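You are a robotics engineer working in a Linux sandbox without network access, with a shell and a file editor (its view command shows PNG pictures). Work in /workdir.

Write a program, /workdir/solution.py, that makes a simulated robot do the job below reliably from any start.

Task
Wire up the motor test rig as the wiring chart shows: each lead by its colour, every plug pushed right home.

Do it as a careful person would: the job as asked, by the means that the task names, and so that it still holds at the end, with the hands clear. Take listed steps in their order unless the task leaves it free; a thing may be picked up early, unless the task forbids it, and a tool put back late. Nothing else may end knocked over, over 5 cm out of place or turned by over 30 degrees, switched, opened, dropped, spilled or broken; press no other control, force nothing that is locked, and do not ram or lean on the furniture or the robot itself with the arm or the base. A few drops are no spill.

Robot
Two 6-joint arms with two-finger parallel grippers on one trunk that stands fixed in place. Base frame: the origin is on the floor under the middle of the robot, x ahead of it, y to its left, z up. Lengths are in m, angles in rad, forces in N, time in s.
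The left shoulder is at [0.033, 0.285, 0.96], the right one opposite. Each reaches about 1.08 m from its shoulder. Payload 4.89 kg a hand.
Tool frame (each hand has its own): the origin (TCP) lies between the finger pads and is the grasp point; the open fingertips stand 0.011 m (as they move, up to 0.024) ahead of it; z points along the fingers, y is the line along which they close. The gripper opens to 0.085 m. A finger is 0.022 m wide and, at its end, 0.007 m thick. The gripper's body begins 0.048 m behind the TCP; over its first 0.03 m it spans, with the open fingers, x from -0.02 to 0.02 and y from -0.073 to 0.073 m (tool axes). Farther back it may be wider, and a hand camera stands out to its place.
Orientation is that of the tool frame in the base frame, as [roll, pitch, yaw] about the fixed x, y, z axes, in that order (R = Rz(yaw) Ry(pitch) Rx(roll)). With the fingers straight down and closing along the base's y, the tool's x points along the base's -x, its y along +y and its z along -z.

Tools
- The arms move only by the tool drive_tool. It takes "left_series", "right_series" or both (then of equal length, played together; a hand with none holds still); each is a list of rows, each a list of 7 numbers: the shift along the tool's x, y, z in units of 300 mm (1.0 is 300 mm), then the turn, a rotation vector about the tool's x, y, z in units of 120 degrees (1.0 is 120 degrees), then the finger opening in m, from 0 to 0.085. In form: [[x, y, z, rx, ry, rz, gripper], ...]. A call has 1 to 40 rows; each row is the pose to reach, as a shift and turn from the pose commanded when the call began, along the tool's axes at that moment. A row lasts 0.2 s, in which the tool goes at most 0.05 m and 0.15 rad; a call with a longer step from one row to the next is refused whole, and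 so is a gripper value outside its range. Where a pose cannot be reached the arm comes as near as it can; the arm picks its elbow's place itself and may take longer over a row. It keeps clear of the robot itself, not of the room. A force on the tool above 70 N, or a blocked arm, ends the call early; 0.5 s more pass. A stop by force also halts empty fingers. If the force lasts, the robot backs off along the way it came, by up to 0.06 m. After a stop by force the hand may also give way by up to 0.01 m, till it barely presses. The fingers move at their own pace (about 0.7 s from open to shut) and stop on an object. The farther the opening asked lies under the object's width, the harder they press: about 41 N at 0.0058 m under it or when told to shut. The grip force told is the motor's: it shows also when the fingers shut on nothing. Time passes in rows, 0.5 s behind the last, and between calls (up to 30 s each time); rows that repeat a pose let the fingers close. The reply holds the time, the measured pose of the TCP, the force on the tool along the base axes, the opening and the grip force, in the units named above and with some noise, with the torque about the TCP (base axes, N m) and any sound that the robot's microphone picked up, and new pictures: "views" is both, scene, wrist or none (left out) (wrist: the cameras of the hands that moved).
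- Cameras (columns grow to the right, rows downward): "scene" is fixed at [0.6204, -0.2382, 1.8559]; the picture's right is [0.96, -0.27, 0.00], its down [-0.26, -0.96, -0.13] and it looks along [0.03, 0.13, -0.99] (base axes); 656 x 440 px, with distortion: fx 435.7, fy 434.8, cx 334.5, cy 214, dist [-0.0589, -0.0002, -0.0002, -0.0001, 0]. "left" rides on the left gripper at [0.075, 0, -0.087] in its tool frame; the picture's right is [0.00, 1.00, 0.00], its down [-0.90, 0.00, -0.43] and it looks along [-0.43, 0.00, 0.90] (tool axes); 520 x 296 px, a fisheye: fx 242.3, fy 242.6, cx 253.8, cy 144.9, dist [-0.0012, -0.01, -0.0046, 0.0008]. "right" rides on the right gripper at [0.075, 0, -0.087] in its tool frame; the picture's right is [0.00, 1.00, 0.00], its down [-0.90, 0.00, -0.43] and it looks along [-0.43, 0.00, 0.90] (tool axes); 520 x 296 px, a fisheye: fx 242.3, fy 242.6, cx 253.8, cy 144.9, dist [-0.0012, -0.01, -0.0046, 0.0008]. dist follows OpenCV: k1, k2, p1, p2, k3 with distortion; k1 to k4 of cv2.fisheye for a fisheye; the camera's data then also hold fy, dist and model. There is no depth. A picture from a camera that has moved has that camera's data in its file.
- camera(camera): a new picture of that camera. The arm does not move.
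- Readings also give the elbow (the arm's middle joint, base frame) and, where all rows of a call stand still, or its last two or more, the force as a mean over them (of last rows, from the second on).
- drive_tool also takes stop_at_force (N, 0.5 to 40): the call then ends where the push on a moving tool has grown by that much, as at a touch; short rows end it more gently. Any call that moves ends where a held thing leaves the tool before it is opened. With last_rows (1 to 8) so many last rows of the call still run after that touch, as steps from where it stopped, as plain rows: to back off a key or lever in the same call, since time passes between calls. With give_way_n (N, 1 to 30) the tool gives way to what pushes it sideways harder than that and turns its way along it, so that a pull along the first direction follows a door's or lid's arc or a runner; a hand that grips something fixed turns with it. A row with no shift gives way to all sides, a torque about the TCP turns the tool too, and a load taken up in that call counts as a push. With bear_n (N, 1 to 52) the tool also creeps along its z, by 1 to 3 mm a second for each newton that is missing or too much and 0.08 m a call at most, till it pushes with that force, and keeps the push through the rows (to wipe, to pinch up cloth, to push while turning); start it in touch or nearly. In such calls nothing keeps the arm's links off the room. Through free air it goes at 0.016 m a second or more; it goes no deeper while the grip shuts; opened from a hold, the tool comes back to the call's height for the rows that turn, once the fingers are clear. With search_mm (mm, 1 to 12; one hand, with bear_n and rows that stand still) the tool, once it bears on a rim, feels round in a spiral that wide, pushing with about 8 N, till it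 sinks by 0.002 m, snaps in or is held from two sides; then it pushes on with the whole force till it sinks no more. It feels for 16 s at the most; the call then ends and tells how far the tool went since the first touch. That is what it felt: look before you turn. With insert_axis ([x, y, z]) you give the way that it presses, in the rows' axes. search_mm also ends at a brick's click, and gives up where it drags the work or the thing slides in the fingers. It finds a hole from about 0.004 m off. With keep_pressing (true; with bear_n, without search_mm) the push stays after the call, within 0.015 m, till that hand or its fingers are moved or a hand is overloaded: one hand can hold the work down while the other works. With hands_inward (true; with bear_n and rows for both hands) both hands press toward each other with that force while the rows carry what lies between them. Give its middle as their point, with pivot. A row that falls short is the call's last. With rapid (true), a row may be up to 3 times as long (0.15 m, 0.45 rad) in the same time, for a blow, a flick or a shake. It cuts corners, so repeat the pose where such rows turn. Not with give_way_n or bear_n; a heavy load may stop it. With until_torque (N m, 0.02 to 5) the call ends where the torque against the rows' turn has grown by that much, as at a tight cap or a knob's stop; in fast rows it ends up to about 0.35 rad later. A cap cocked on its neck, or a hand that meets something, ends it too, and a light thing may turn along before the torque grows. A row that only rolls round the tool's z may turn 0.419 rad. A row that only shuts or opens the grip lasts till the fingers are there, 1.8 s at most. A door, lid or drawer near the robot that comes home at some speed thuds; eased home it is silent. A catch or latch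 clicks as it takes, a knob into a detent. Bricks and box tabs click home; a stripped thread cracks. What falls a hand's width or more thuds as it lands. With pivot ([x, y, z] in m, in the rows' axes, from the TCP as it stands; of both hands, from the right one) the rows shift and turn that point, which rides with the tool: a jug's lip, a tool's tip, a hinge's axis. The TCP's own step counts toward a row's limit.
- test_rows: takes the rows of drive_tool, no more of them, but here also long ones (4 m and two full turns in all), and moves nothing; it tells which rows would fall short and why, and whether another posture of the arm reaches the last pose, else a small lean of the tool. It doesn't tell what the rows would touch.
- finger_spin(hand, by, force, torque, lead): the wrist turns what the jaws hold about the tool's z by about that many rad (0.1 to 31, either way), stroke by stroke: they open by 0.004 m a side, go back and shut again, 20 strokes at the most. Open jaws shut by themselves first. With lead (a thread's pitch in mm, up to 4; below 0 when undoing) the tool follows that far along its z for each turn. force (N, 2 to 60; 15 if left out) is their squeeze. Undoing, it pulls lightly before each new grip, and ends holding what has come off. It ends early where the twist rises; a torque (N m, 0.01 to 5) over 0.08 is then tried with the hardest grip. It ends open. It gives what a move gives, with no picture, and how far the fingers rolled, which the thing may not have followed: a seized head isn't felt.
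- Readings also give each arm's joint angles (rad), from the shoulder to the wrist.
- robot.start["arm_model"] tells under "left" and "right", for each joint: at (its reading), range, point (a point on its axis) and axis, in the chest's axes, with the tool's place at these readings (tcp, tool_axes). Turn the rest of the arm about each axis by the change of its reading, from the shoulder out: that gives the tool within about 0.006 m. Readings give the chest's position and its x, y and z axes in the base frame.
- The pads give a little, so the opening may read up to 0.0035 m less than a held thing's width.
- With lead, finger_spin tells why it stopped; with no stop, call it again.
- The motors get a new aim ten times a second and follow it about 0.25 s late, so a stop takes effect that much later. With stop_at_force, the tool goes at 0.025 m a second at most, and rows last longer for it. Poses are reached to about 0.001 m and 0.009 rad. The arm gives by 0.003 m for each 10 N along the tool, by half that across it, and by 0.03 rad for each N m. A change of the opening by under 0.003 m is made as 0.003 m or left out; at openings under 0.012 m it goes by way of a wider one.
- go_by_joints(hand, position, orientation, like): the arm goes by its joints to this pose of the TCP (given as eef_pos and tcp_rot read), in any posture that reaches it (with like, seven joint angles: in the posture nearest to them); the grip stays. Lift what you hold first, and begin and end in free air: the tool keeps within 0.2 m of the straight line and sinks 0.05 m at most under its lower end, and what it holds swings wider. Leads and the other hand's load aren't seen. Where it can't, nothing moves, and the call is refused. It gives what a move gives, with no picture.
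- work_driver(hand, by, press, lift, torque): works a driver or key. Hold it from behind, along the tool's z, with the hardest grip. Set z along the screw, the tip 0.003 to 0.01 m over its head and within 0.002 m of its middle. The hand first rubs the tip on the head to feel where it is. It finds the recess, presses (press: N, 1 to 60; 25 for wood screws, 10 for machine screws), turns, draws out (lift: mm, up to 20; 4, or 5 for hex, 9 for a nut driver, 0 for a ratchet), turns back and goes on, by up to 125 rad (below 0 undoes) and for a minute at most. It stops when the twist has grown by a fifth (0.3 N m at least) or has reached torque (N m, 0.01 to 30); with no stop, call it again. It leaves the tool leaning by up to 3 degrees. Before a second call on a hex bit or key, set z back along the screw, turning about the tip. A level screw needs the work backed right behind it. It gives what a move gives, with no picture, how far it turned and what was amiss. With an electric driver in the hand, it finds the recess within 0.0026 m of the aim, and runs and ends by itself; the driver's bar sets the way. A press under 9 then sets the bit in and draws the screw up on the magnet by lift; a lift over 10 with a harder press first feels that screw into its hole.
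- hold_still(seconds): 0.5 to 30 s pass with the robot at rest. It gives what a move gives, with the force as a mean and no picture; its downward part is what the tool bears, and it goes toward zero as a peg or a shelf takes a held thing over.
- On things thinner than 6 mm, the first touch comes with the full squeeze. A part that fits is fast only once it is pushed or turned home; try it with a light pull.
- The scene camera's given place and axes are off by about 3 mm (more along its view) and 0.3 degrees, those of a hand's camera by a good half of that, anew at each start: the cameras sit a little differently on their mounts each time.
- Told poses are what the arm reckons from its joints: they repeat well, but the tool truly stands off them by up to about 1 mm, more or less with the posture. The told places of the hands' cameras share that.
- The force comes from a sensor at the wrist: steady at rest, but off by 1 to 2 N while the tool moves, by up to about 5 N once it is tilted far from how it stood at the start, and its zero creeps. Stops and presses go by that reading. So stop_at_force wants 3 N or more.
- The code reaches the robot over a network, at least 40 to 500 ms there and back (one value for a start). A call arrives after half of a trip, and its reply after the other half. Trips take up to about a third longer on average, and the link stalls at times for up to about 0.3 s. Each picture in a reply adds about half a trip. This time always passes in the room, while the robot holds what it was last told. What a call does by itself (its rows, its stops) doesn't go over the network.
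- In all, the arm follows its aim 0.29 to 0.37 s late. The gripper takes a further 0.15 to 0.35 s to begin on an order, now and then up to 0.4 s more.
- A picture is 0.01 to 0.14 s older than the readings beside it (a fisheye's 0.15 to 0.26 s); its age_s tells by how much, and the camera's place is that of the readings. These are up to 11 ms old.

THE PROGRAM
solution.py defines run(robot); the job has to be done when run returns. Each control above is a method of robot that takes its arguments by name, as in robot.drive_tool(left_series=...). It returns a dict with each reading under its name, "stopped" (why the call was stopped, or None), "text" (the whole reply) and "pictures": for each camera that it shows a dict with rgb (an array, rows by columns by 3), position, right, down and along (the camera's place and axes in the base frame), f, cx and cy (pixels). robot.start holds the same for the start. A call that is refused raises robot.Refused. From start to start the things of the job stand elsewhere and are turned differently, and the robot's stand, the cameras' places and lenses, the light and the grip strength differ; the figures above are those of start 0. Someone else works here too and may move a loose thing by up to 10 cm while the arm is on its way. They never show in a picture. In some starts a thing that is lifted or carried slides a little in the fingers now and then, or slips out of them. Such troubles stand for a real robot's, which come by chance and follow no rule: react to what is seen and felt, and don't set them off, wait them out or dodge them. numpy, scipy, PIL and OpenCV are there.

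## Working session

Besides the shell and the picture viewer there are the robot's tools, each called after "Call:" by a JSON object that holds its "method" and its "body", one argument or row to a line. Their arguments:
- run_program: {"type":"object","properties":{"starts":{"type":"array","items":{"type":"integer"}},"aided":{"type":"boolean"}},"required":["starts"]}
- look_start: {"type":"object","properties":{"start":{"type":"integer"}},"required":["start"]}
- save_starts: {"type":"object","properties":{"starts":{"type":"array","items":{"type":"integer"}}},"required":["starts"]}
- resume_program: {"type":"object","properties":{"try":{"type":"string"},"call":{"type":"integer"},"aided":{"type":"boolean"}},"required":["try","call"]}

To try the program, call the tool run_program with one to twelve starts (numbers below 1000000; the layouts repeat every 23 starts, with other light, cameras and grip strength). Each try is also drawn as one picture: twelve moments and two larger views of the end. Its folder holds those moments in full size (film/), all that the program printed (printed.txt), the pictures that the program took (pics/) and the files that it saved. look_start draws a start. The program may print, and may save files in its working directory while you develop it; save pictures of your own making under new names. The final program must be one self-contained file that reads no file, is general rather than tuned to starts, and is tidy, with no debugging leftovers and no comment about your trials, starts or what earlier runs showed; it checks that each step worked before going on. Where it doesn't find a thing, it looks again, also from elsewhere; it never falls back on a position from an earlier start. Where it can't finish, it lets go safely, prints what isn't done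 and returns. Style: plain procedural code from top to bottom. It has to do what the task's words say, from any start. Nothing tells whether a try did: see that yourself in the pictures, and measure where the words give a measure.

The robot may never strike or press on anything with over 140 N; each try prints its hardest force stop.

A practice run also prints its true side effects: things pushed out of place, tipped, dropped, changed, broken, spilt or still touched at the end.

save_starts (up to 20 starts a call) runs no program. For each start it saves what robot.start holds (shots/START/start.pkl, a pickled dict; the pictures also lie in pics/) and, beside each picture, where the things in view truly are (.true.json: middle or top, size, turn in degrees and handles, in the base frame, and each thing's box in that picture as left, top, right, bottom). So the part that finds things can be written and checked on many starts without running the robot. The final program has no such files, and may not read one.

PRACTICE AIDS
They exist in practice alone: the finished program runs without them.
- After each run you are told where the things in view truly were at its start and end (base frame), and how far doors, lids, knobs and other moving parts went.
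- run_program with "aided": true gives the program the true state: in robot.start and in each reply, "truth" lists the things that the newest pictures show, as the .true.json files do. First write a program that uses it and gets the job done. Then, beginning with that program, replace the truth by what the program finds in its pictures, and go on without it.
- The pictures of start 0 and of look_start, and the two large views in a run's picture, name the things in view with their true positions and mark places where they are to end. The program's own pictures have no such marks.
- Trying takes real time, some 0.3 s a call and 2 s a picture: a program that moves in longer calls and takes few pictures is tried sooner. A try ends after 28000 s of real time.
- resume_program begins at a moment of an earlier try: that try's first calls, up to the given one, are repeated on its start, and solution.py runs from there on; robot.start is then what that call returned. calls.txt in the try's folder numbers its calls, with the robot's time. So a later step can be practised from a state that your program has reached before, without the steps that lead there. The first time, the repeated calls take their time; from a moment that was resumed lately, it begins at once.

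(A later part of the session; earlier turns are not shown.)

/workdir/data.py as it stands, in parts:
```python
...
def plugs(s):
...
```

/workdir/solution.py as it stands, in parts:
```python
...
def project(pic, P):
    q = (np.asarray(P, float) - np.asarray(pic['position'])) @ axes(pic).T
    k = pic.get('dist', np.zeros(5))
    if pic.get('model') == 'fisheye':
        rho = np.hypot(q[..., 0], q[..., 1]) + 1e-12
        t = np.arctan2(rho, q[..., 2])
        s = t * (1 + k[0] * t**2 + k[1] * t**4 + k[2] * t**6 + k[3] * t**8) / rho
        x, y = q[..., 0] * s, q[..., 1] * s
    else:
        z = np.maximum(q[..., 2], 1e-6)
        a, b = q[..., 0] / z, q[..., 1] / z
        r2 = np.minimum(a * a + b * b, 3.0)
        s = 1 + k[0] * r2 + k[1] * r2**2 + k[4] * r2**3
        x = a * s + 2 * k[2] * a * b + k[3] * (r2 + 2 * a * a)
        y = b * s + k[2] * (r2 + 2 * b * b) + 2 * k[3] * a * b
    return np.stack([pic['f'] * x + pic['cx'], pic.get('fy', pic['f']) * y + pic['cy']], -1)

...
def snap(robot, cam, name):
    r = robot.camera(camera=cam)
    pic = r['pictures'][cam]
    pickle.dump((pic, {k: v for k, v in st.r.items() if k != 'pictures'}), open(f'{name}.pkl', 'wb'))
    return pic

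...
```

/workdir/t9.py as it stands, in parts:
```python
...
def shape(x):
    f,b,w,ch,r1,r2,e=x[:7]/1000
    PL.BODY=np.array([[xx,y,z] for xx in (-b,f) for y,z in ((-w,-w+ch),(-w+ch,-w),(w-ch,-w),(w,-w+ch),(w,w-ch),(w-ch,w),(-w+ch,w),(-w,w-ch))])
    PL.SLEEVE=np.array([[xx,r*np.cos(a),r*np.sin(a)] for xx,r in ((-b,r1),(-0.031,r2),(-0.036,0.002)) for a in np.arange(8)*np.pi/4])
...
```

```bash
cd /workdir; mkdir -p src; cat > src/a_head.py <<'EOF'
"""Wire up the motor test rig as its wiring chart shows.

The hand cameras find the row of sockets, the chart and the plugs. One plug at
a time is taken from above by its flat sides, carried level to its socket and
pushed home; every step is checked by sight or by feel before the next.

A plug's pose is [x, y, z, yaw, pitch] of the middle of its body; the rig's is
[x, y, z, yaw] of its leftmost socket; a tool's is (position, rotation matrix).
"""
from types import SimpleNamespace

import cv2
import numpy as np
from scipy.optimize import least_squares
from scipy.spatial.transform import Rotation

HANDS = ('left', 'right')
SIDE = {'left': 1, 'right': -1}
UP = np.array([0.0, 0.0, 1.0])

# The rig's make: its sockets from left to right.
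RING_COLOURS = ['red', 'red', 'red', 'black', 'green', 'red', 'black', 'red', 'black', 'green']
RING_PLACES = np.array([0, 0.056, 0.147, 0.203, 0.259, 0.350, 0.406, 0.491, 0.545, 0.599])
SOCKET_HEIGHT = 0.0518

# The leads' make. Hues are (log red/green, log green/blue) against the bench top.
COLOURS = ['red', 'yellow', 'black', 'green', 'blue']
HUES = {'red': (1.0, -0.05), 'green': (-0.85, 0.4), 'blue': (-0.54, -0.72), 'yellow': (0.06, 1.05)}
HALF_LENGTH, HALF_WIDTH, PIN = 0.016, 0.007, 0.020
BODY = np.array([[x, y, z] for x in (-15.8, 15.8) for y, z in
                 ((-6.8, -5), (-5, -6.8), (5, -6.8), (6.8, -5), (6.8, 5), (5, 6.8), (-5, 6.8), (-6.8, 5))]) / 1000
SLEEVE = np.array([[x, r * np.cos(a), r * np.sin(a)] for x, r in ((-16, 5.5), (-32, 2.6))
                   for a in np.arange(8) * np.pi / 4]) / 1000

WIDE = 0.085
LEAN = 0.25


# ---------------------------------------------------------------- geometry

def heading(yaw):
    """The level directions ahead and to the left of this yaw."""
    return np.array([np.cos(yaw), np.sin(yaw), 0.0]), np.array([-np.sin(yaw), np.cos(yaw), 0.0])


def wrap(angle):
    return (angle + np.pi) % (2 * np.pi) - np.pi


def axes_of(yaw, pitch=0.0):
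    """Columns: ahead (raised by pitch), left, up."""
    ahead, left = heading(yaw)
    c, s = np.cos(pitch), np.sin(pitch)
    return np.array([c * ahead + s * UP, left, c * UP - s * ahead]).T


def tool_axes(yaw, lean):
    """Fingers down and leaning ahead, the camera behind them."""
    return axes_of(yaw, lean) * [-1, 1, -1]


def tip_reach(width):
    """How far the fingertips stand ahead of the TCP at this opening."""
    return 0.011 + 0.013 * np.sqrt(max(0.0, 1 - (width / WIDE) ** 2))


def sockets_of(rig):
    return rig[:3] - np.outer(RING_PLACES, heading(rig[3])[1])


def project(pic, points):
    """Base frame points to pixels of a hand camera."""
    q = (points - pic['position']) @ pic['axes'].T
    k = pic['dist']
    rho = np.hypot(q[..., 0], q[..., 1]) + 1e-12
    t = np.minimum(np.arctan2(rho, q[..., 2]), 1.6)
    t2 = t * t
    s = t * (1 + t2 * (k[0] + t2 * (k[1] + t2 * (k[2] + t2 * k[3])))) / rho
    return np.stack([pic['f'] * q[..., 0] * s + pic['cx'], pic['fy'] * q[..., 1] * s + pic['cy']], -1)


def rays(pic, pixels):
    """Pixels of a hand camera to directions in the base frame."""
    x, y = (pixels[..., 0] - pic['cx']) / pic['f'], (pixels[..., 1] - pic['cy']) / pic['fy']
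    k = pic['dist']
    t = r = np.hypot(x, y) + 1e-12
    for _ in range(8):
        t2 = t * t
        t = np.minimum(r / (1 + t2 * (k[0] + t2 * (k[1] + t2 * (k[2] + t2 * k[3])))), 1.6)
    return np.stack([x / r * np.sin(t), y / r * np.sin(t), np.cos(t)], -1) @ pic['axes']


def sample(pic, image, points):
    """The image's values at a grid of points; zero outside the picture."""
    uv = project(pic, points).astype(np.float32)
    return cv2.remap(image, uv[..., 0], uv[..., 1], cv2.INTER_LINEAR)


EOF
cat > src/b_arm.py <<'EOF'
# ---------------------------------------------------------------- the arms

def tool_pose(w, hand):
    return np.array(w.now[hand + '_eef_pos']), Rotation.from_euler('xyz', w.now[hand + '_tcp_rot']).as_matrix()


def opening(w, hand):
    return w.now[hand + '_gripper_width']


def force(w, hand):
    mean = w.now.get(hand + '_mean force')
    return np.array(w.now[hand + '_contact_force'] if mean is None or w.now['stopped'] else mean)


def arm_pose(w, hand, joints):
    """The tool's pose and the Jacobian at these joint angles."""
    model = w.robot.start['arm_model'][hand]
    R, t = np.array(w.now['chest axes']).T, np.array(w.now['chest position'])
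    points, axes = [], []
    turns = Rotation.from_rotvec(np.array(model['axis']) * (joints - model['at'])[:, None]).as_matrix()
    for point, axis, turn in zip(np.array(model['point']), model['axis'], turns):
        points.append(R @ point + t)
        axes.append(R @ axis)
        t, R = t + R @ (point - turn @ point), R @ turn
    tcp = R @ model['tcp'] + t
    return tcp, R @ np.array(model['tool_axes']).T, np.r_[np.cross(axes, tcp - points).T, np.array(axes).T]


def ease(w, hand, pose):
    """How far the elbow is bent at this pose; 0 where it is out of reach."""
    model = w.robot.start['arm_model'][hand]
    joints = np.array(model['at'])
    low, high = np.array(model['range']).T
    for _ in range(50):
        p, R, J = arm_pose(w, hand, joints)
        error = np.r_[pose[0] - p, Rotation.from_matrix(pose[1] @ R.T).as_rotvec()]
        if np.abs(error).max() < 1e-3:
            return joints[3] if abs(joints[6]) < high[6] - 0.15 else 0.0
        change = J.T @ np.linalg.solve(J @ J.T + 1e-4 * np.eye(6), error)
        joints = np.clip(joints + change * min(1, 0.3 / np.abs(change).max()), low, high)
    return 0.0


def yaw_and_lean(R):
    return np.arctan2(-R[0, 1], R[1, 1]), np.arctan2(-R[2, 0], -R[2, 2])


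def between(start, poses, step):
    """Poses a row apart. The yaw never passes through 'backwards', where the wrist's range ends."""
    out = []
    for end in poses:
        a, b = np.array(yaw_and_lean(start[1])), np.array(yaw_and_lean(end[1]))
        turn = 0.135 * min(1, step / 0.02)
        n = max(1, int(np.ceil(max(np.linalg.norm(end[0] - start[0]) / step, np.linalg.norm(b - a) / turn))))
        out += [(start[0] + (end[0] - start[0]) * t, tool_axes(*(a + (b - a) * t))) for t in np.arange(1, n) / n]
        out.append(end)
        start = end
    return out


def drive(w, paths, grips=None, step=0.04, hold=2, **options):
    """Lead each hand through its poses. Tells whether nothing stopped it."""
    w.grip.update(grips or {})
    series = {hand: between(w.aim[hand], poses, step) for hand, poses in paths.items()}
    length = max(map(len, series.values())) + hold
    for first in range(0, length, 40):
        last = min(first + 40, length)
        rows = {}
        for hand, poses in series.items():
            p0, R0 = w.aim[hand]
            part = [poses[min(i, len(poses) - 1)] for i in range(first, last)]
            rows[hand + '_series'] = [
                [*(R0.T @ (p - p0) / 0.3).tolist(),
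                 *(Rotation.from_matrix(R0.T @ R).as_rotvec() / np.radians(120)).tolist(), float(w.grip[hand])]
                for p, R in part]
            w.aim[hand] = part[-1]
        w.now = w.robot.drive_tool(**rows, **options)
        if w.now['stopped']:
            for hand in paths:
                w.aim[hand] = tool_pose(w, hand)
            return False
    return True


def move(w, hand, *poses, grip=None, **options):
    return drive(w, {hand: poses}, None if grip is None else {hand: grip}, **options)


def shifted(pose, shift):
    return pose[0] + shift, pose[1]


def set_grip(w, hand, width):
    return move(w, hand, w.aim[hand], grip=width)


EOF
cat > src/c_see.py <<'EOF'
# ---------------------------------------------------------------- pictures

def look(w, hand):
    """A new picture of this hand's camera, its mount corrected, in colours relative to the bench top."""
    pic = dict(w.robot.camera(camera=hand)['pictures'][hand])
    u, _, vt = np.linalg.svd([pic['right'], pic['down'], pic['along']])
    pic['axes'] = u @ vt
    pic['tool'], pic['width'] = tool_pose(w, hand), opening(w, hand)
    pic['position'] = pic['position'] + pic['tool'][1] @ w.mount[hand]
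    rgb = pic['rgb'].astype(np.float32) + 4
    rows, columns = rgb.shape[:2]
    pic['log'] = np.log(rgb / np.median(rgb[:int(0.57 * rows), columns // 6:-columns // 6].reshape(-1, 3), axis=0))
    pic['clear'] = past_the_fingers(pic)
    return pic


def past_the_fingers(pic):
    """The pixels that show the room, not the gripper or the lens's rim."""
    mask = np.zeros(pic['rgb'].shape[:2], np.uint8)
    cv2.circle(mask, (int(pic['cx']), int(pic['cy'])), int(0.98 * pic['f']), 1, -1)
    tcp, R = pic['tool']
    gap, tip = pic['width'] / 2, tip_reach(pic['width']) - 0.001
    finger = [(0, 0), (0.008, 0), (0.015, -0.012), (0.015, -0.04), (0, -0.04)]
    link = [(0.003, -0.038), (0.033, -0.035), (0.06, -0.07), (0.003, -0.07)]
    for side in (-1, 1):
        for outline, half in ((finger, 0.011), (link, 0.016)):
            corners = np.array([(x, side * (gap + y), tip + z) for x in (-half, half) for y, z in outline])
            cv2.fillConvexPoly(mask, cv2.convexHull(project(pic, tcp + corners @ R.T).round().astype(np.int32)), 0)
    mask[-12:] = 0
    return cv2.erode(mask, np.ones((3, 3), np.uint8)) > 0


def mount_error(pics):
    """How far the camera stands off its told place, from the outline of its own open fingers."""
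    pic = pics[-1]
    tcp, R = pic['tool']
    grey = np.median([p['rgb'].mean(axis=2) for p in pics], axis=0).astype(np.float32)
    edges = []
    for side in (-1, 1):
        y = side * (pic['width'] / 2 + 0.0003)
        for a, b, out in (((0.0096, y + side * 0.002, 0.01), (0.0096, y + side * 0.0055, 0.01), (0, 0, 1)),
                          ((0.006, y, 0.01), (-0.008, y, 0.01), (0, 0, 1)),
                          ((-0.0118, y, 0.006), (-0.0118, y, -0.016), (-1, 0, 0))):
            edges += [(p, np.subtract(b, a), out) for p in np.linspace(a, b, 6)]
    points, alongs, outs = np.array(edges).transpose(1, 0, 2)

    def pixels(p, mm):
        return project(pic, tcp + (p - mm / 1000) @ R.T)

    mm = np.zeros(3)
    for reach in (10, 4, 3):
        uv = pixels(points, mm)
        t = pixels(points + 0.05 * alongs, mm) - uv
        n = np.c_[-t[:, 1], t[:, 0]] / np.linalg.norm(t, axis=1)[:, None]
        n *= np.sign(np.sum(n * (pixels(points + 0.001 * outs, mm) - uv), axis=1))[:, None]
        s = np.arange(-reach, reach + 0.01, 0.25)
        q = (uv[:, None] + s[None, :, None] * n[:, None]).astype(np.float32)
        profiles = cv2.remap(grey, q[..., 0], q[..., 1], cv2.INTER_CUBIC)
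        slope = np.gradient(cv2.GaussianBlur(profiles, (0, 1), 2), axis=1)
        weight = np.clip(slope - 0.6 * slope.max(axis=1, keepdims=True), 0, None) + 1e-9
        seen = uv + n * (weight @ s / weight.sum(axis=1))[:, None]
        mm = least_squares(lambda x: np.r_[np.sum((pixels(points, x) - seen) * n, axis=1), 0.15 * x],
                           mm, loss='cauchy', f_scale=0.5).x
    return mm / 1000


def hues_of(pic, blur):
    logs = cv2.GaussianBlur(pic['log'], (0, 0), blur)
    return logs[..., 0] - logs[..., 1], logs[..., 1] - logs[..., 2], logs.max(axis=2)


def shares(pic):
    """For each lead, how much each pixel looks like it, from 0 to 1."""
    if 'shares' not in pic:
        rg, gb, light = hues_of(pic, 0.6)
        out = {}
        for colour, hue in HUES.items():
            size = np.hypot(*hue)
            along, across = (rg * hue[0] + gb * hue[1]) / size, np.abs(rg * hue[1] - gb * hue[0]) / size
            out[colour] = (np.clip(along / (0.85 * size), 0, 1)
                           * np.clip(1.6 - across / (0.07 + 0.3 * np.abs(along)), 0, 1))
        around = cv2.morphologyEx(light, cv2.MORPH_CLOSE, cv2.getStructuringElement(cv2.MORPH_ELLIPSE, (37, 37)))
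        out['black'] = (np.clip((1 - np.exp(light - around) - 0.1) / 0.45, 0, 1)
                        * np.clip((0.42 - np.hypot(rg + 0.05, gb + 0.17)) / 0.15, 0, 1))
        pic['shares'] = {colour: share.astype(np.float32) for colour, share in out.items()}
    return pic['shares']


# ---------------------------------------------------------------- the rig

def ring_blobs(pic):
    rg, gb, _ = hues_of(pic, 0.8)
    out = {}
    for colour, mask in (('red', rg > 0.4), ('green', (rg < -0.3) & (gb > 0.05))):
        _, _, stats, middles = cv2.connectedComponentsWithStats((mask & pic['clear']).astype(np.uint8))
        out[colour] = middles[(stats[:, 4] >= 8) & (stats[:, 4] <= 900)]
    return out


def guess_rig(pics):
    """Take each two red spots for each two red sockets, and keep the pose that explains most spots."""
    blobs = [ring_blobs(pic) for pic in pics]
    reds = [place for place, colour in zip(RING_PLACES, RING_COLOURS) if colour == 'red']
    best, best_score = None, 6
    for pic, spots in zip(pics, blobs):
        downs = [d / -d[2] for d in rays(pic, spots['red']) if d[2] < -0.1]
        for d1, d2 in [(d1, d2) for d1 in downs for d2 in downs if d1[1] > d2[1]]:
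            yaw = np.arctan2(d2[0] - d1[0], d1[1] - d2[1])
            for a, b in [(a, b) for a in reds for b in reds if a < b and abs(yaw) < 0.7]:
                drop = (b - a) / np.linalg.norm(d1 - d2)
                rig = np.r_[pic['position'] + drop * d1 + a * heading(yaw)[1], yaw]
                score = sum(max(0, 1 - (np.linalg.norm(found[colour] - uv, axis=1).min() / 5) ** 2)
                            for other, found in zip(pics, blobs)
                            for uv, colour in zip(project(other, sockets_of(rig)), RING_COLOURS)
                            if len(found.get(colour, ())))
                if score > best_score:
                    best, best_score = rig, score
    return best


def find_ring(pic, near, yaw):
    """The pixel of the middle of the socket ring near this point, or None."""
    cell, n, k = 0.0005, 36, 24
    g = np.arange(-n, n + 1) * cell
    left = heading(yaw)[1]
    grid = near + g[None, :, None] * left + g[:, None, None] * UP
    if sample(pic, pic['clear'].astype(np.float32), grid).min() < 0.5:
        return None
    patch = sample(pic, np.exp(pic['log']), grid)
    r = np.hypot(g[None], g[:, None])
    face = np.median(patch[(r > 0.012) & (r < 0.016)], axis=0)
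    ink = np.median(patch[(r > 0.003) & (r < 0.007)], axis=0) - face
    share = np.clip((patch - face) @ ink / max(ink @ ink, 0.01), -0.2, 1.2).astype(np.float32)
    r = r[n - k:n + k + 1, n - k:n + k + 1]
    rim = np.where((r > 0.006) & (r < 0.012), np.clip((0.009 - r) / 0.001, -1, 1), 0)
    rim = np.where(rim > 0, rim / rim[rim > 0].sum(), rim / -rim[rim < 0].sum()).astype(np.float32)
    score = cv2.matchTemplate(share, rim, cv2.TM_CCORR)
    j, i = np.unravel_index(np.argmax(score), score.shape)
    if score[j, i] < 0.4 or min(i, j) == 0 or max(i, j) == len(score) - 1:
        return None
    across, up = [at - (n - k) + 0.5 * (a - c) / min(a - 2 * b + c, -1e-9)
                  for at, (a, b, c) in ((i, score[j, i - 1:i + 2]), (j, score[j - 1:j + 2, i]))]
    return project(pic, near + cell * (across * left + up * UP))


def fit_rig(pics, rig):
    """The rig's pose that best explains the rings in these pictures, or None."""
    ahead, left = heading(rig[3])
    for _ in range(2):
        seen = [(pic, i, find_ring(pic, socket, rig[3])) for pic in pics for i, socket in enumerate(sockets_of(rig))
                if abs((socket - pic['position']) @ left) < 1.1 * (socket - pic['position']) @ ahead]
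        seen = [s for s in seen if s[2] is not None]
        if len({i for _, i, _ in seen}) < 4:
            return None
        fit = least_squares(lambda x: np.concatenate([project(pic, sockets_of(x)[i]) - uv for pic, i, uv in seen]),
                            rig, loss='soft_l1', f_scale=0.5)
        rig = fit.x
    return rig if np.median(np.abs(fit.fun)) < 1 else None


EOF
cat > src/d_plug.py <<'EOF'
# ---------------------------------------------------------------- the plugs

def outside_by(pic, corners, pixels):
    """How many pixels these lie outside the outline of a convex solid."""
    uv = cv2.convexHull(project(pic, corners).astype(np.float32))[:, 0].astype(float)
    t = np.roll(uv, -1, axis=0) - uv
    n = np.c_[t[:, 1], -t[:, 0]] / (np.linalg.norm(t, axis=1)[:, None] + 1e-9)
    return (pixels @ n.T - np.sum(n * uv, axis=1)).max(axis=1)


def off_plug(pic, plug, pixels):
    A = axes_of(*plug[3:])
    return np.minimum(outside_by(pic, plug[:3] + BODY @ A.T, pixels), outside_by(pic, plug[:3] + SLEEVE @ A.T, pixels))


def plug_pixels(pic, colour, plug, margin):
    """The pixels round a plug, their share of its colour, and their weight (low where another lead covers them)."""
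    rows, columns = pic['clear'].shape
    scale = pic['f'] / np.linalg.norm(plug[:3] - pic['position'])
    u, v = project(pic, plug[:3])
    r = 1.3 * scale * (0.035 + margin)
    us, vs = np.meshgrid(np.arange(max(0, int(u - r)), min(columns, int(u + r))),
                         np.arange(max(0, int(v - r)), min(rows, int(v + r))))
    pixels = np.c_[us.ravel(), vs.ravel()]
    pixels = pixels[pic['clear'][vs.ravel(), us.ravel()] & (off_plug(pic, plug, pixels) < margin * scale + 1.5)]
    at = pixels[:, 1], pixels[:, 0]
    other = np.max([shares(pic)[c][at] for c in HUES if c != colour], axis=0)
    return pixels, shares(pic)[colour][at], np.clip(1.3 - 2 * other, 0.15, 1)


def fit_plug(pics, colour, guess, spread):
    """The plug's pose whose outline fits these pictures, within about spread of the guess, and the overlap."""
    plug, unit = guess, np.array([0.001, 0.001, 0.001, 0.03, 0.03])
    for margin, soft in ((0.007, 1.2), (0.004, 0.65)):
        views = [(pic, *plug_pixels(pic, colour, plug, margin)) for pic in pics]
        if min(len(view[1]) for view in views) < 40:
            return plug, 0.0

        def drawn(pose, pic, pixels):
            return 0.5 - 0.5 * np.tanh(off_plug(pic, pose, pixels) / (2 * soft))

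        def misfit(x):
            return np.concatenate([(drawn(guess + x * unit, pic, pixels) - share) * weight
                                   for pic, pixels, share, weight in views] + [0.7 * x * unit / spread])

        def slopes(x):
            here = misfit(x)
            return np.array([(misfit(x + 0.05 * e) - here) / 0.05 for e in np.eye(5)]).T

        x = (plug - guess) / unit
        x += least_squares(lambda d: misfit(x + d), np.zeros(5), lambda d: slopes(x + d),
                           max_nfev=12, ftol=1e-3, x_scale=3.0).x
        plug = guess + x * unit
    overlaps = [np.minimum(drawn(plug, pic, pixels), share) @ weight
                / max(np.maximum(drawn(plug, pic, pixels), share) @ weight, 1e-6)
                for pic, pixels, share, weight in views]
    return plug, min(overlaps)


def behind_rig(rig, eye, points):
    """Which points on the bench are hidden from the eye by the rig."""
    ahead, left = heading(rig[3])
    hidden = np.zeros(points.shape[:-1], bool)
    for up in (0.0, 0.02, 0.04, 0.06, 0.08):
        q = points + (eye - points) * (up / np.maximum(eye[2] - points[..., 2:], 1e-3)) - rig[:3]
        hidden |= (q @ ahead > -0.002) & (np.abs(q @ left + RING_PLACES[-1] / 2) < 0.335)
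    return hidden


def on_bench(pic, plug):
    """Whether bare bench top shows on most sides of this place."""
    turns = np.arange(16) * np.pi / 8
    ring = plug[:3] + 0.028 * np.c_[np.cos(turns), np.sin(turns), 0 * turns]
    logs = sample(pic, pic['log'], ring[None])[0]
    return np.mean((logs.mean(axis=1) > -0.75) & (np.ptp(logs, axis=1) < 0.3)) >= 0.55


def find_plugs(pic, colour, rig):
    """The loose plugs of this colour in a picture, as (pose, overlap)."""
    cell = 0.002
    ahead, left = heading(rig[3])
    a, b = np.meshgrid(np.arange(-0.42, 0.2, cell), np.arange(-0.9, 0.3, cell))
    grid = rig[:3] + (HALF_WIDTH - SOCKET_HEIGHT) * UP + a[..., None] * ahead + b[..., None] * left
    seen = sample(pic, shares(pic)[colour] * pic['clear'], grid) > 0.5
    sight = pic['position'] - grid
    seen &= ~behind_rig(rig, pic['position'], grid) & (np.linalg.norm(sight, axis=2) < 1.8 * sight[..., 2])
    depth = cell * cv2.GaussianBlur(cv2.distanceTransform(seen.astype(np.uint8), cv2.DIST_L2, 5), (0, 0), 2.5)
    peaks = (depth > 0.0032) & (depth < 0.014) & (depth >= cv2.dilate(depth, np.ones((11, 11))))
    found = []
    for place in [p for p in grid[peaks][np.argsort(-depth[peaks])] if on_bench(pic, p)][:6]:
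        pixels, share, weight = plug_pixels(pic, colour, np.r_[place, 0, 0], 0.025)
        trials = [np.r_[place + shift * heading(yaw)[0], yaw, 0]
                  for yaw in np.arange(-12, 12) * np.pi / 12 for shift in (0, 0.005)]
        trials.sort(key=lambda t: -(share - 0.5) * weight @ (off_plug(pic, t, pixels) < 0))
        other_way = next(t for t in trials if np.cos(t[3] - trials[0][3]) < 0)
        fits = [fit_plug([pic], colour, t, [0.02, 0.02, 0.0003, 1, 0.01]) for t in (trials[0], other_way)]
        plug, overlap = max(fits, key=lambda fit: fit[1])
        if overlap > 0.55 and all(np.linalg.norm(plug[:3] - p[:3]) > 0.012 for p, _ in found):
            found.append((plug, overlap))
    return found


EOF
cat > src/e_job.py <<'EOF'
# ---------------------------------------------------------------- the job

def before_rig(w, along, back, up, lean):
    """A tool pose that faces the rig, so far along its row of sockets, back from it and above it."""
    ahead, left = heading(w.rig[3])
    return w.rig[:3] - along * left - back * ahead + up * UP, tool_axes(w.rig[3], lean)


def locate_rig(w):
    pics = {hand: [] for hand in HANDS}
    for x, y, z, lean in ((0.66, 0.2, 1.0, 0.55), (0.55, 0.3, 1.1, 0.6), (0.72, 0.17, 1.02, 0.3)):
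        drive(w, {hand: [(np.array([x, SIDE[hand] * y, z]), tool_axes(0, lean))] for hand in HANDS})
        for hand in HANDS:
            pics[hand].append(look(w, hand))
        w.rig = guess_rig([pics[hand][-1] for hand in HANDS])
        if w.rig is not None:
            break
    else:
        return False
    for along in ((0.03, 0.39), (0.20, 0.56)):
        drive(w, {hand: [before_rig(w, a, 0.07, 0.075, 0.45)] for hand, a in zip(HANDS, along)})
        for hand in HANDS:
            pics[hand].append(look(w, hand))
    for hand in HANDS:
        w.mount[hand] = mount_error(pics[hand])
        for pic in pics[hand]:
            pic['position'] = pic['position'] + pic['tool'][1] @ w.mount[hand]
        rig = fit_rig(pics[hand][:-2], w.rig)
        w.rigs[hand] = fit_rig(pics[hand][-2:], w.rig if rig is None else rig)
    w.rig = np.mean([w.rigs[h] for h in HANDS], axis=0)
    print('rig', w.rigs, w.mount)
    return True


def survey(w, colours):
    drive(w, {hand: [(np.r_[w.aim[hand][0][:2], max(w.aim[hand][0][2], w.rig[2] + 0.12)], w.aim[hand][1]),
                     before_rig(w, 0.3 - SIDE[hand] * 0.23, 0.13, 0.23, -0.1)] for hand in HANDS},
          {hand: WIDE for hand in HANDS})
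    pics = [look(w, hand) for hand in HANDS]
    loose = {}
    for colour in colours:
        found = sorted([f for pic in pics for f in find_plugs(pic, colour, w.rig)], key=lambda f: -f[1])
        loose[colour] = []
        for plug, _ in found:
            if all(np.linalg.norm(plug[:3] - p[:3]) > 0.015 for p in loose[colour]):
                loose[colour].append(plug)
    return loose


def grasp_pose(w, hand, plug, lean=LEAN):
    R = tool_axes(plug[3], lean)
    bench = w.rigs[hand][2] - SOCKET_HEIGHT
    tip = np.r_[plug[:2], bench + 0.0015 + 0.011 * abs(np.sin(lean))] - 0.001 * heading(plug[3])[0]
    return tip - 0.0235 * R[:, 2], R


def held_pose(w, hand):
    p, R = tool_pose(w, hand)
    offset, axis = w.held
    a = R @ axis
    return np.r_[p + R @ offset, np.arctan2(a[1], a[0]), np.arcsin(a[2])]


def note_held(w, hand, plug):
    p, R = tool_pose(w, hand)
    axis = R.T @ axes_of(*plug[3:])[:, 0] * [1, 0, 1]
    w.held = R.T @ (plug[:3] - p) * [1, 0, 1], axis / np.linalg.norm(axis)


def tool_for(w, plug):
    """The tool's pose that puts the held plug at this pose."""
    offset, axis = w.held
    R = tool_axes(plug[3], plug[4] + np.arctan2(axis[2], -axis[0]))
    return plug[:3] - R @ offset, R


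def pick(w, hand, colour, plug):
    other = HANDS[hand == 'left']
    away = np.array([0.55, SIDE[other] * 0.45, w.rig[2] + 0.3]), tool_axes(0, 0)
    for _ in range(4):
        drive(w, {hand: [shifted(grasp_pose(w, hand, plug), 0.1 * UP)], other: [away]}, {hand: 0.03})
        high = look(w, hand)
        found = find_plugs(high, colour, w.rigs[hand])
        if not found:
            print('not found from above')
            return False
        seen = min(found, key=lambda f: np.linalg.norm(f[0][:3] - plug[:3]))[0]
        far = np.linalg.norm(seen[:3] - plug[:3]) > 0.015 or abs(wrap(seen[3] - plug[3])) > 0.3
        plug = np.r_[seen[:3], wrap(seen[3]), 0]
        if far:
            continue
        move(w, hand, shifted(grasp_pose(w, hand, plug), 0.03 * UP))
        low = look(w, hand)
        plug, overlap = fit_plug([high, low], colour, plug, [0.01, 0.01, 0.0005, 0.5, 0.02])
        report(w, 'above', hand, colour, plug, overlap)
        if overlap > 0.5:
            break
    else:
        return False
    pose = grasp_pose(w, hand, plug)
    move(w, hand, shifted(pose, 0.02 * UP), shifted(pose, 0.008 * UP), step=0.01, hold=0)
    move(w, hand, pose, step=0.002, stop_at_force=6)
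    down = look(w, hand)
    plug, overlap = fit_plug([high, low, down], colour, plug, [0.01, 0.01, 0.0005, 0.5, 0.02])
    report(w, 'down', hand, colour, plug, overlap)
    set_grip(w, hand, 0)
    note_held(w, hand, plug)
    pic = look(w, hand)
    report(w, 'shut', hand, colour, *fit_plug([pic], colour, held_pose(w, hand), [0.003, 0.003, 0.003, 0.02, 0.1]))
    if not 0.0115 < opening(w, hand) < 0.0155:
        set_grip(w, hand, 0.03)
        move(w, hand, shifted(w.aim[hand], 0.08 * UP))
        return False
    return True


def insert(w, hand, colour, index):
    rig = w.rigs[hand]
    ahead, left = heading(rig[3])
    socket = sockets_of(rig)[index]

    def at(depth):
        return tool_for(w, np.r_[socket + (depth - PIN - HALF_LENGTH) * ahead, rig[3], 0])

    def depth():
        return (held_pose(w, hand)[:3] - socket) @ ahead + PIN + HALF_LENGTH

    over = shifted(at(-0.015), 0.035 * UP)
    start = w.aim[hand]
    move(w, hand, (np.r_[start[0][:2], over[0][2]], start[1]), step=0.02)
    report(w, 'lift', hand, colour, *fit_plug([look(w, hand)], colour, held_pose(w, hand), [0.003, 0.003, 0.003, 0.02, 0.1]))
    move(w, hand, over, at(-0.015), step=0.02)
    report(w, 'front', hand, colour, *fit_plug([look(w, hand)], colour, held_pose(w, hand), [0.003, 0.003, 0.003, 0.02, 0.1]))
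    zero = force(w, hand)
    move(w, hand, at(-0.003), step=0.005)
    print('   err', (1000 * (tool_pose(w, hand)[0] - at(-0.003)[0])).round(1))
    move(w, hand, at(0.03), step=0.0015, stop_at_force=28)
    print('   pushed', round(depth() * 1000, 1), (force(w, hand) - zero).round(1), w.now['stopped'])
    if depth() < 0.01:
        move(w, hand, at(-0.002), step=0.005)
        axis = w.aim[hand][1].T @ ahead
        move(w, hand, w.aim[hand], hold=3, bear_n=30, search_mm=5, insert_axis=axis.tolist())
        print('   searched', round(depth() * 1000, 1), (force(w, hand) - zero).round(1), w.now['text'][-300:])
    w.aim[hand] = tool_pose(w, hand)
    f = force(w, hand) - zero
    move(w, hand, shifted(w.aim[hand], f * 0.00015))
    print('   eased', round(depth() * 1000, 1), (force(w, hand) - zero).round(1))
    ok = depth() > 0.016
    set_grip(w, hand, 0.026)
    move(w, hand, shifted(w.aim[hand], 0.05 * UP - 0.01 * ahead), step=0.02)
    pic = look(w, hand)
    report(w, 'left', hand, colour, *fit_plug([pic], colour, np.r_[socket - HALF_LENGTH * ahead, rig[3], 0], [0.01, 0.001, 0.0005, 0.03, 0.03]))
    return ok


def run(robot):
    w = SimpleNamespace(robot=robot, now=robot.start, rig=None, rigs={}, held=None,
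                        grip={hand: WIDE for hand in HANDS}, mount={hand: np.zeros(3) for hand in HANDS})
    w.aim = {hand: tool_pose(w, hand) for hand in HANDS}
    locate_rig(w)
    wiring = ['yellow', 'red', 'red', 'black', 'green', 'yellow', 'blue', 'blue', 'black', 'green']
    for index in ORDER:
        colour = wiring[index]
        for _ in range(2):
            loose = survey(w, [colour])[colour]
            print('socket', index, colour, [p.round(3).tolist() for p in loose])
            if not loose:
                continue
            plug = max(loose[:2], key=lambda p: p[1] * (1 if wiring.index(colour) == index else -1))
            plug[3] = wrap(plug[3])
            hand = max(HANDS, key=lambda h: min(ease(w, h, grasp_pose(w, h, plug)), ease(w, h, before_rig(w, RING_PLACES[index], 0.02, 0.02, LEAN))))
            if pick(w, hand, colour, plug):
                insert(w, hand, colour, index)
                break
    survey(w, [])
EOF
cat > src/z_dev.py <<'EOF'


import pickle, time
ORDER = [0, 1, 2, 3, 4, 5, 6, 7, 8, 9]
_look, _run = look, run
DEV = SimpleNamespace(n=0, truth=[], log=[])


class Tap:
    def __init__(self, robot):
        self.r, self.start, self.Refused = robot, robot.start, robot.Refused
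    def __getattr__(self, name):
        def call(**kw):
            out = getattr(self.r, name)(**kw)
            if name == 'camera': DEV.truth = out.get('truth') or []
            return out
        return call


def true_plugs(colour=None):
    out = []
    for t in DEV.truth:
        if t['name'].endswith('plug') and (colour is None or t['name'].startswith(colour)):
            yaw = np.radians(t.get('yaw', 0) + 90); pitch = np.radians(90 - t.get('tilt', 90))
            out.append(np.r_[t['centre'] - 0.01 * axes_of(yaw, pitch)[:, 0], yaw, pitch])
    return out


def look(w, hand):
    pic = _look(w, hand)
    DEV.n += 1
    pickle.dump(dict({k: v for k, v in pic.items() if k not in ('log', 'clear')}, truth=DEV.truth, hand=hand, clock=w.now['clock']), open(f'p{DEV.n:03d}.pkl', 'wb'))
    return pic


def report(w, tag, hand, colour, plug, overlap):
    text = f"  p{DEV.n:03d} t{w.now['clock']:.0f} {tag} {hand[0]} {colour} {np.round(plug, 3).tolist()} ov {overlap:.2f} w {opening(w, hand):.4f} F {force(w, hand).round(0).tolist()}"
    T = true_plugs(colour)
    if T:
        t = min(T, key=lambda t: np.linalg.norm(t[:3] - plug[:3]))
        err = lambda p: np.r_[axes_of(t[3]).T @ (p[:3] - t[:3]) * 1000, np.degrees(wrap(p[3:] - t[3:]))].round(1).tolist()
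        text += f' err {err(plug)}'
        if tag in ('shut', 'lift', 'front'): text += f' held-err {err(held_pose(w, hand))}'
    print(text)


def run(robot):
    t = time.time()
    _run(Tap(robot))
    robot.camera(camera='scene')
    print('\n' * 1500, 'real time', round(time.time() - t))
EOF
cat > build.sh <<'EOF'
#!/bin/bash
cd /workdir; if [ "$1" = final ]; then cat src/[a-y]_*.py > solution.py; else cat src/[a-z]_*.py > solution.py; fi; python3 -m py_compile solution.py
EOF
chmod +x build.sh; ./build.sh
```

```text
(no output)
```

Call:
{"method": "run_program", "body": {
  "starts": [5],
  "aided": true
}}

```text
start 5: the program ran to its end; ended at 524 s after 262 calls; force stops 1, the hardest at 70 N; side effects: none; picture: runs/008_start5/film.png
truly, at the start (base frame, m): red lead middle [0.56, 0.277, 0.736]; red plug middle [0.684, 0.32, 0.747], turned -87.0 degrees; red plug middle [0.688, 0.248, 0.747], turned -87.0 degrees; yellow lead middle [0.654, 0.026, 0.744]; yellow plug middle [0.759, 0.108, 0.747], turned -65.0 degrees; yellow plug middle [0.785, 0.038, 0.747], turned -68.0 degrees; black lead middle [0.672, -0.099, 0.745]; black plug middle [0.788, -0.04, 0.747], turned -80.0 degrees; black plug middle [0.805, -0.111, 0.747], turned -79.0 degrees; green lead middle [0.67, -0.203, 0.743]; green plug middle [0.802, -0.207, 0.747], turned -108.0 degrees; green plug middle [0.78, -0.276, 0.747], turned -108.0 degrees; blue lead middle [0.71, -0.496, 0.743]; blue plug middle [0.822, -0.426, 0.747], turned -74.0 degrees; blue plug middle [0.842, -0.495, 0.747], turned -74.0 degrees
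truly, at the end (base frame, m): red lead middle [0.721, 0.146, 0.763]; red plug middle [0.845, 0.192, 0.791], turned -91.0 degrees; red plug middle [0.843, 0.101, 0.791], turned -90.0 degrees; yellow lead middle [0.721, 0.124, 0.751]; yellow plug middle [0.844, 0.247, 0.791], turned -89.0 degrees; yellow plug middle [0.815, -0.056, 0.747], turned -126.0 degrees; black lead middle [0.758, -0.231, 0.744]; black plug middle [0.799, -0.007, 0.747], turned -16.0 degrees; black plug middle [0.847, -0.438, 0.747], turned -153.0 degrees; green lead middle [0.757, -0.186, 0.76]; green plug middle [0.845, -0.012, 0.791], turned -88.0 degrees; green plug middle [0.854, -0.351, 0.792], turned -90.0 degrees; blue lead middle [0.785, -0.318, 0.744]; blue plug middle [0.826, -0.163, 0.747], turned -19.0 degrees; blue plug middle [0.827, -0.262, 0.747], turned 151.0 degrees
40 F [0.0, 0.0, -1.0] err [6.6, -0.0, -7.4, -4.6, 23.7] held-err [-1.8, 0.4, 0.9, -0.6, 4.6]
  p103 t484 front r green [0.822, -0.35, 0.781, -0.097, 0.338] ov 0.64 w 0.0151 F [-0.0, -0.0, -0.0] err [-1.1, 0.4, -11.6, -8.5, 13.4] held-err [-13.5, -0.3, -2.2, -3.2, -6.1]
   err [-4.3 -1.5 -1.7]
   pushed 7.0 [-1.9 -1.  -0.4] stopped in row 18 (right hand): the force on the tool changed by as much as was asked; the commanded pose now lies on the row's line, as far along as the tool got
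   searched -3.1 [-8.  -0.9 -1.3]  the tool's z of: [3.142, -2.793]
the right tool went since the first touch: [-0.0028, -0.0028, -0.0009]
chest position: [-0.0, 0.0001, 0.9601]
chest axes: [[1.0, 0.0, 0.0], [0.0, 1.0, -0.0002], [0.0, 0.0002, 1.0]]
hardest press of base, trunk or arm so far: 70 N
stops so far: 5, the hardest at 70 N
   eased -3.2 [-5.1 13.  -2.8]
  p104 t518 left r green [0.846, -0.351, 0.793, -0.014, 0.077] ov 0.88 w 0.0259 F [0.0, 0.0, -0.0] err [2.4, -0.5, 1.3, -0.8, 4.4]




























































































































































































































































































































































































































































































































































































































































































































































































































































































































































































































































































































































































































































































































































































































































































































































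 real time 874
```

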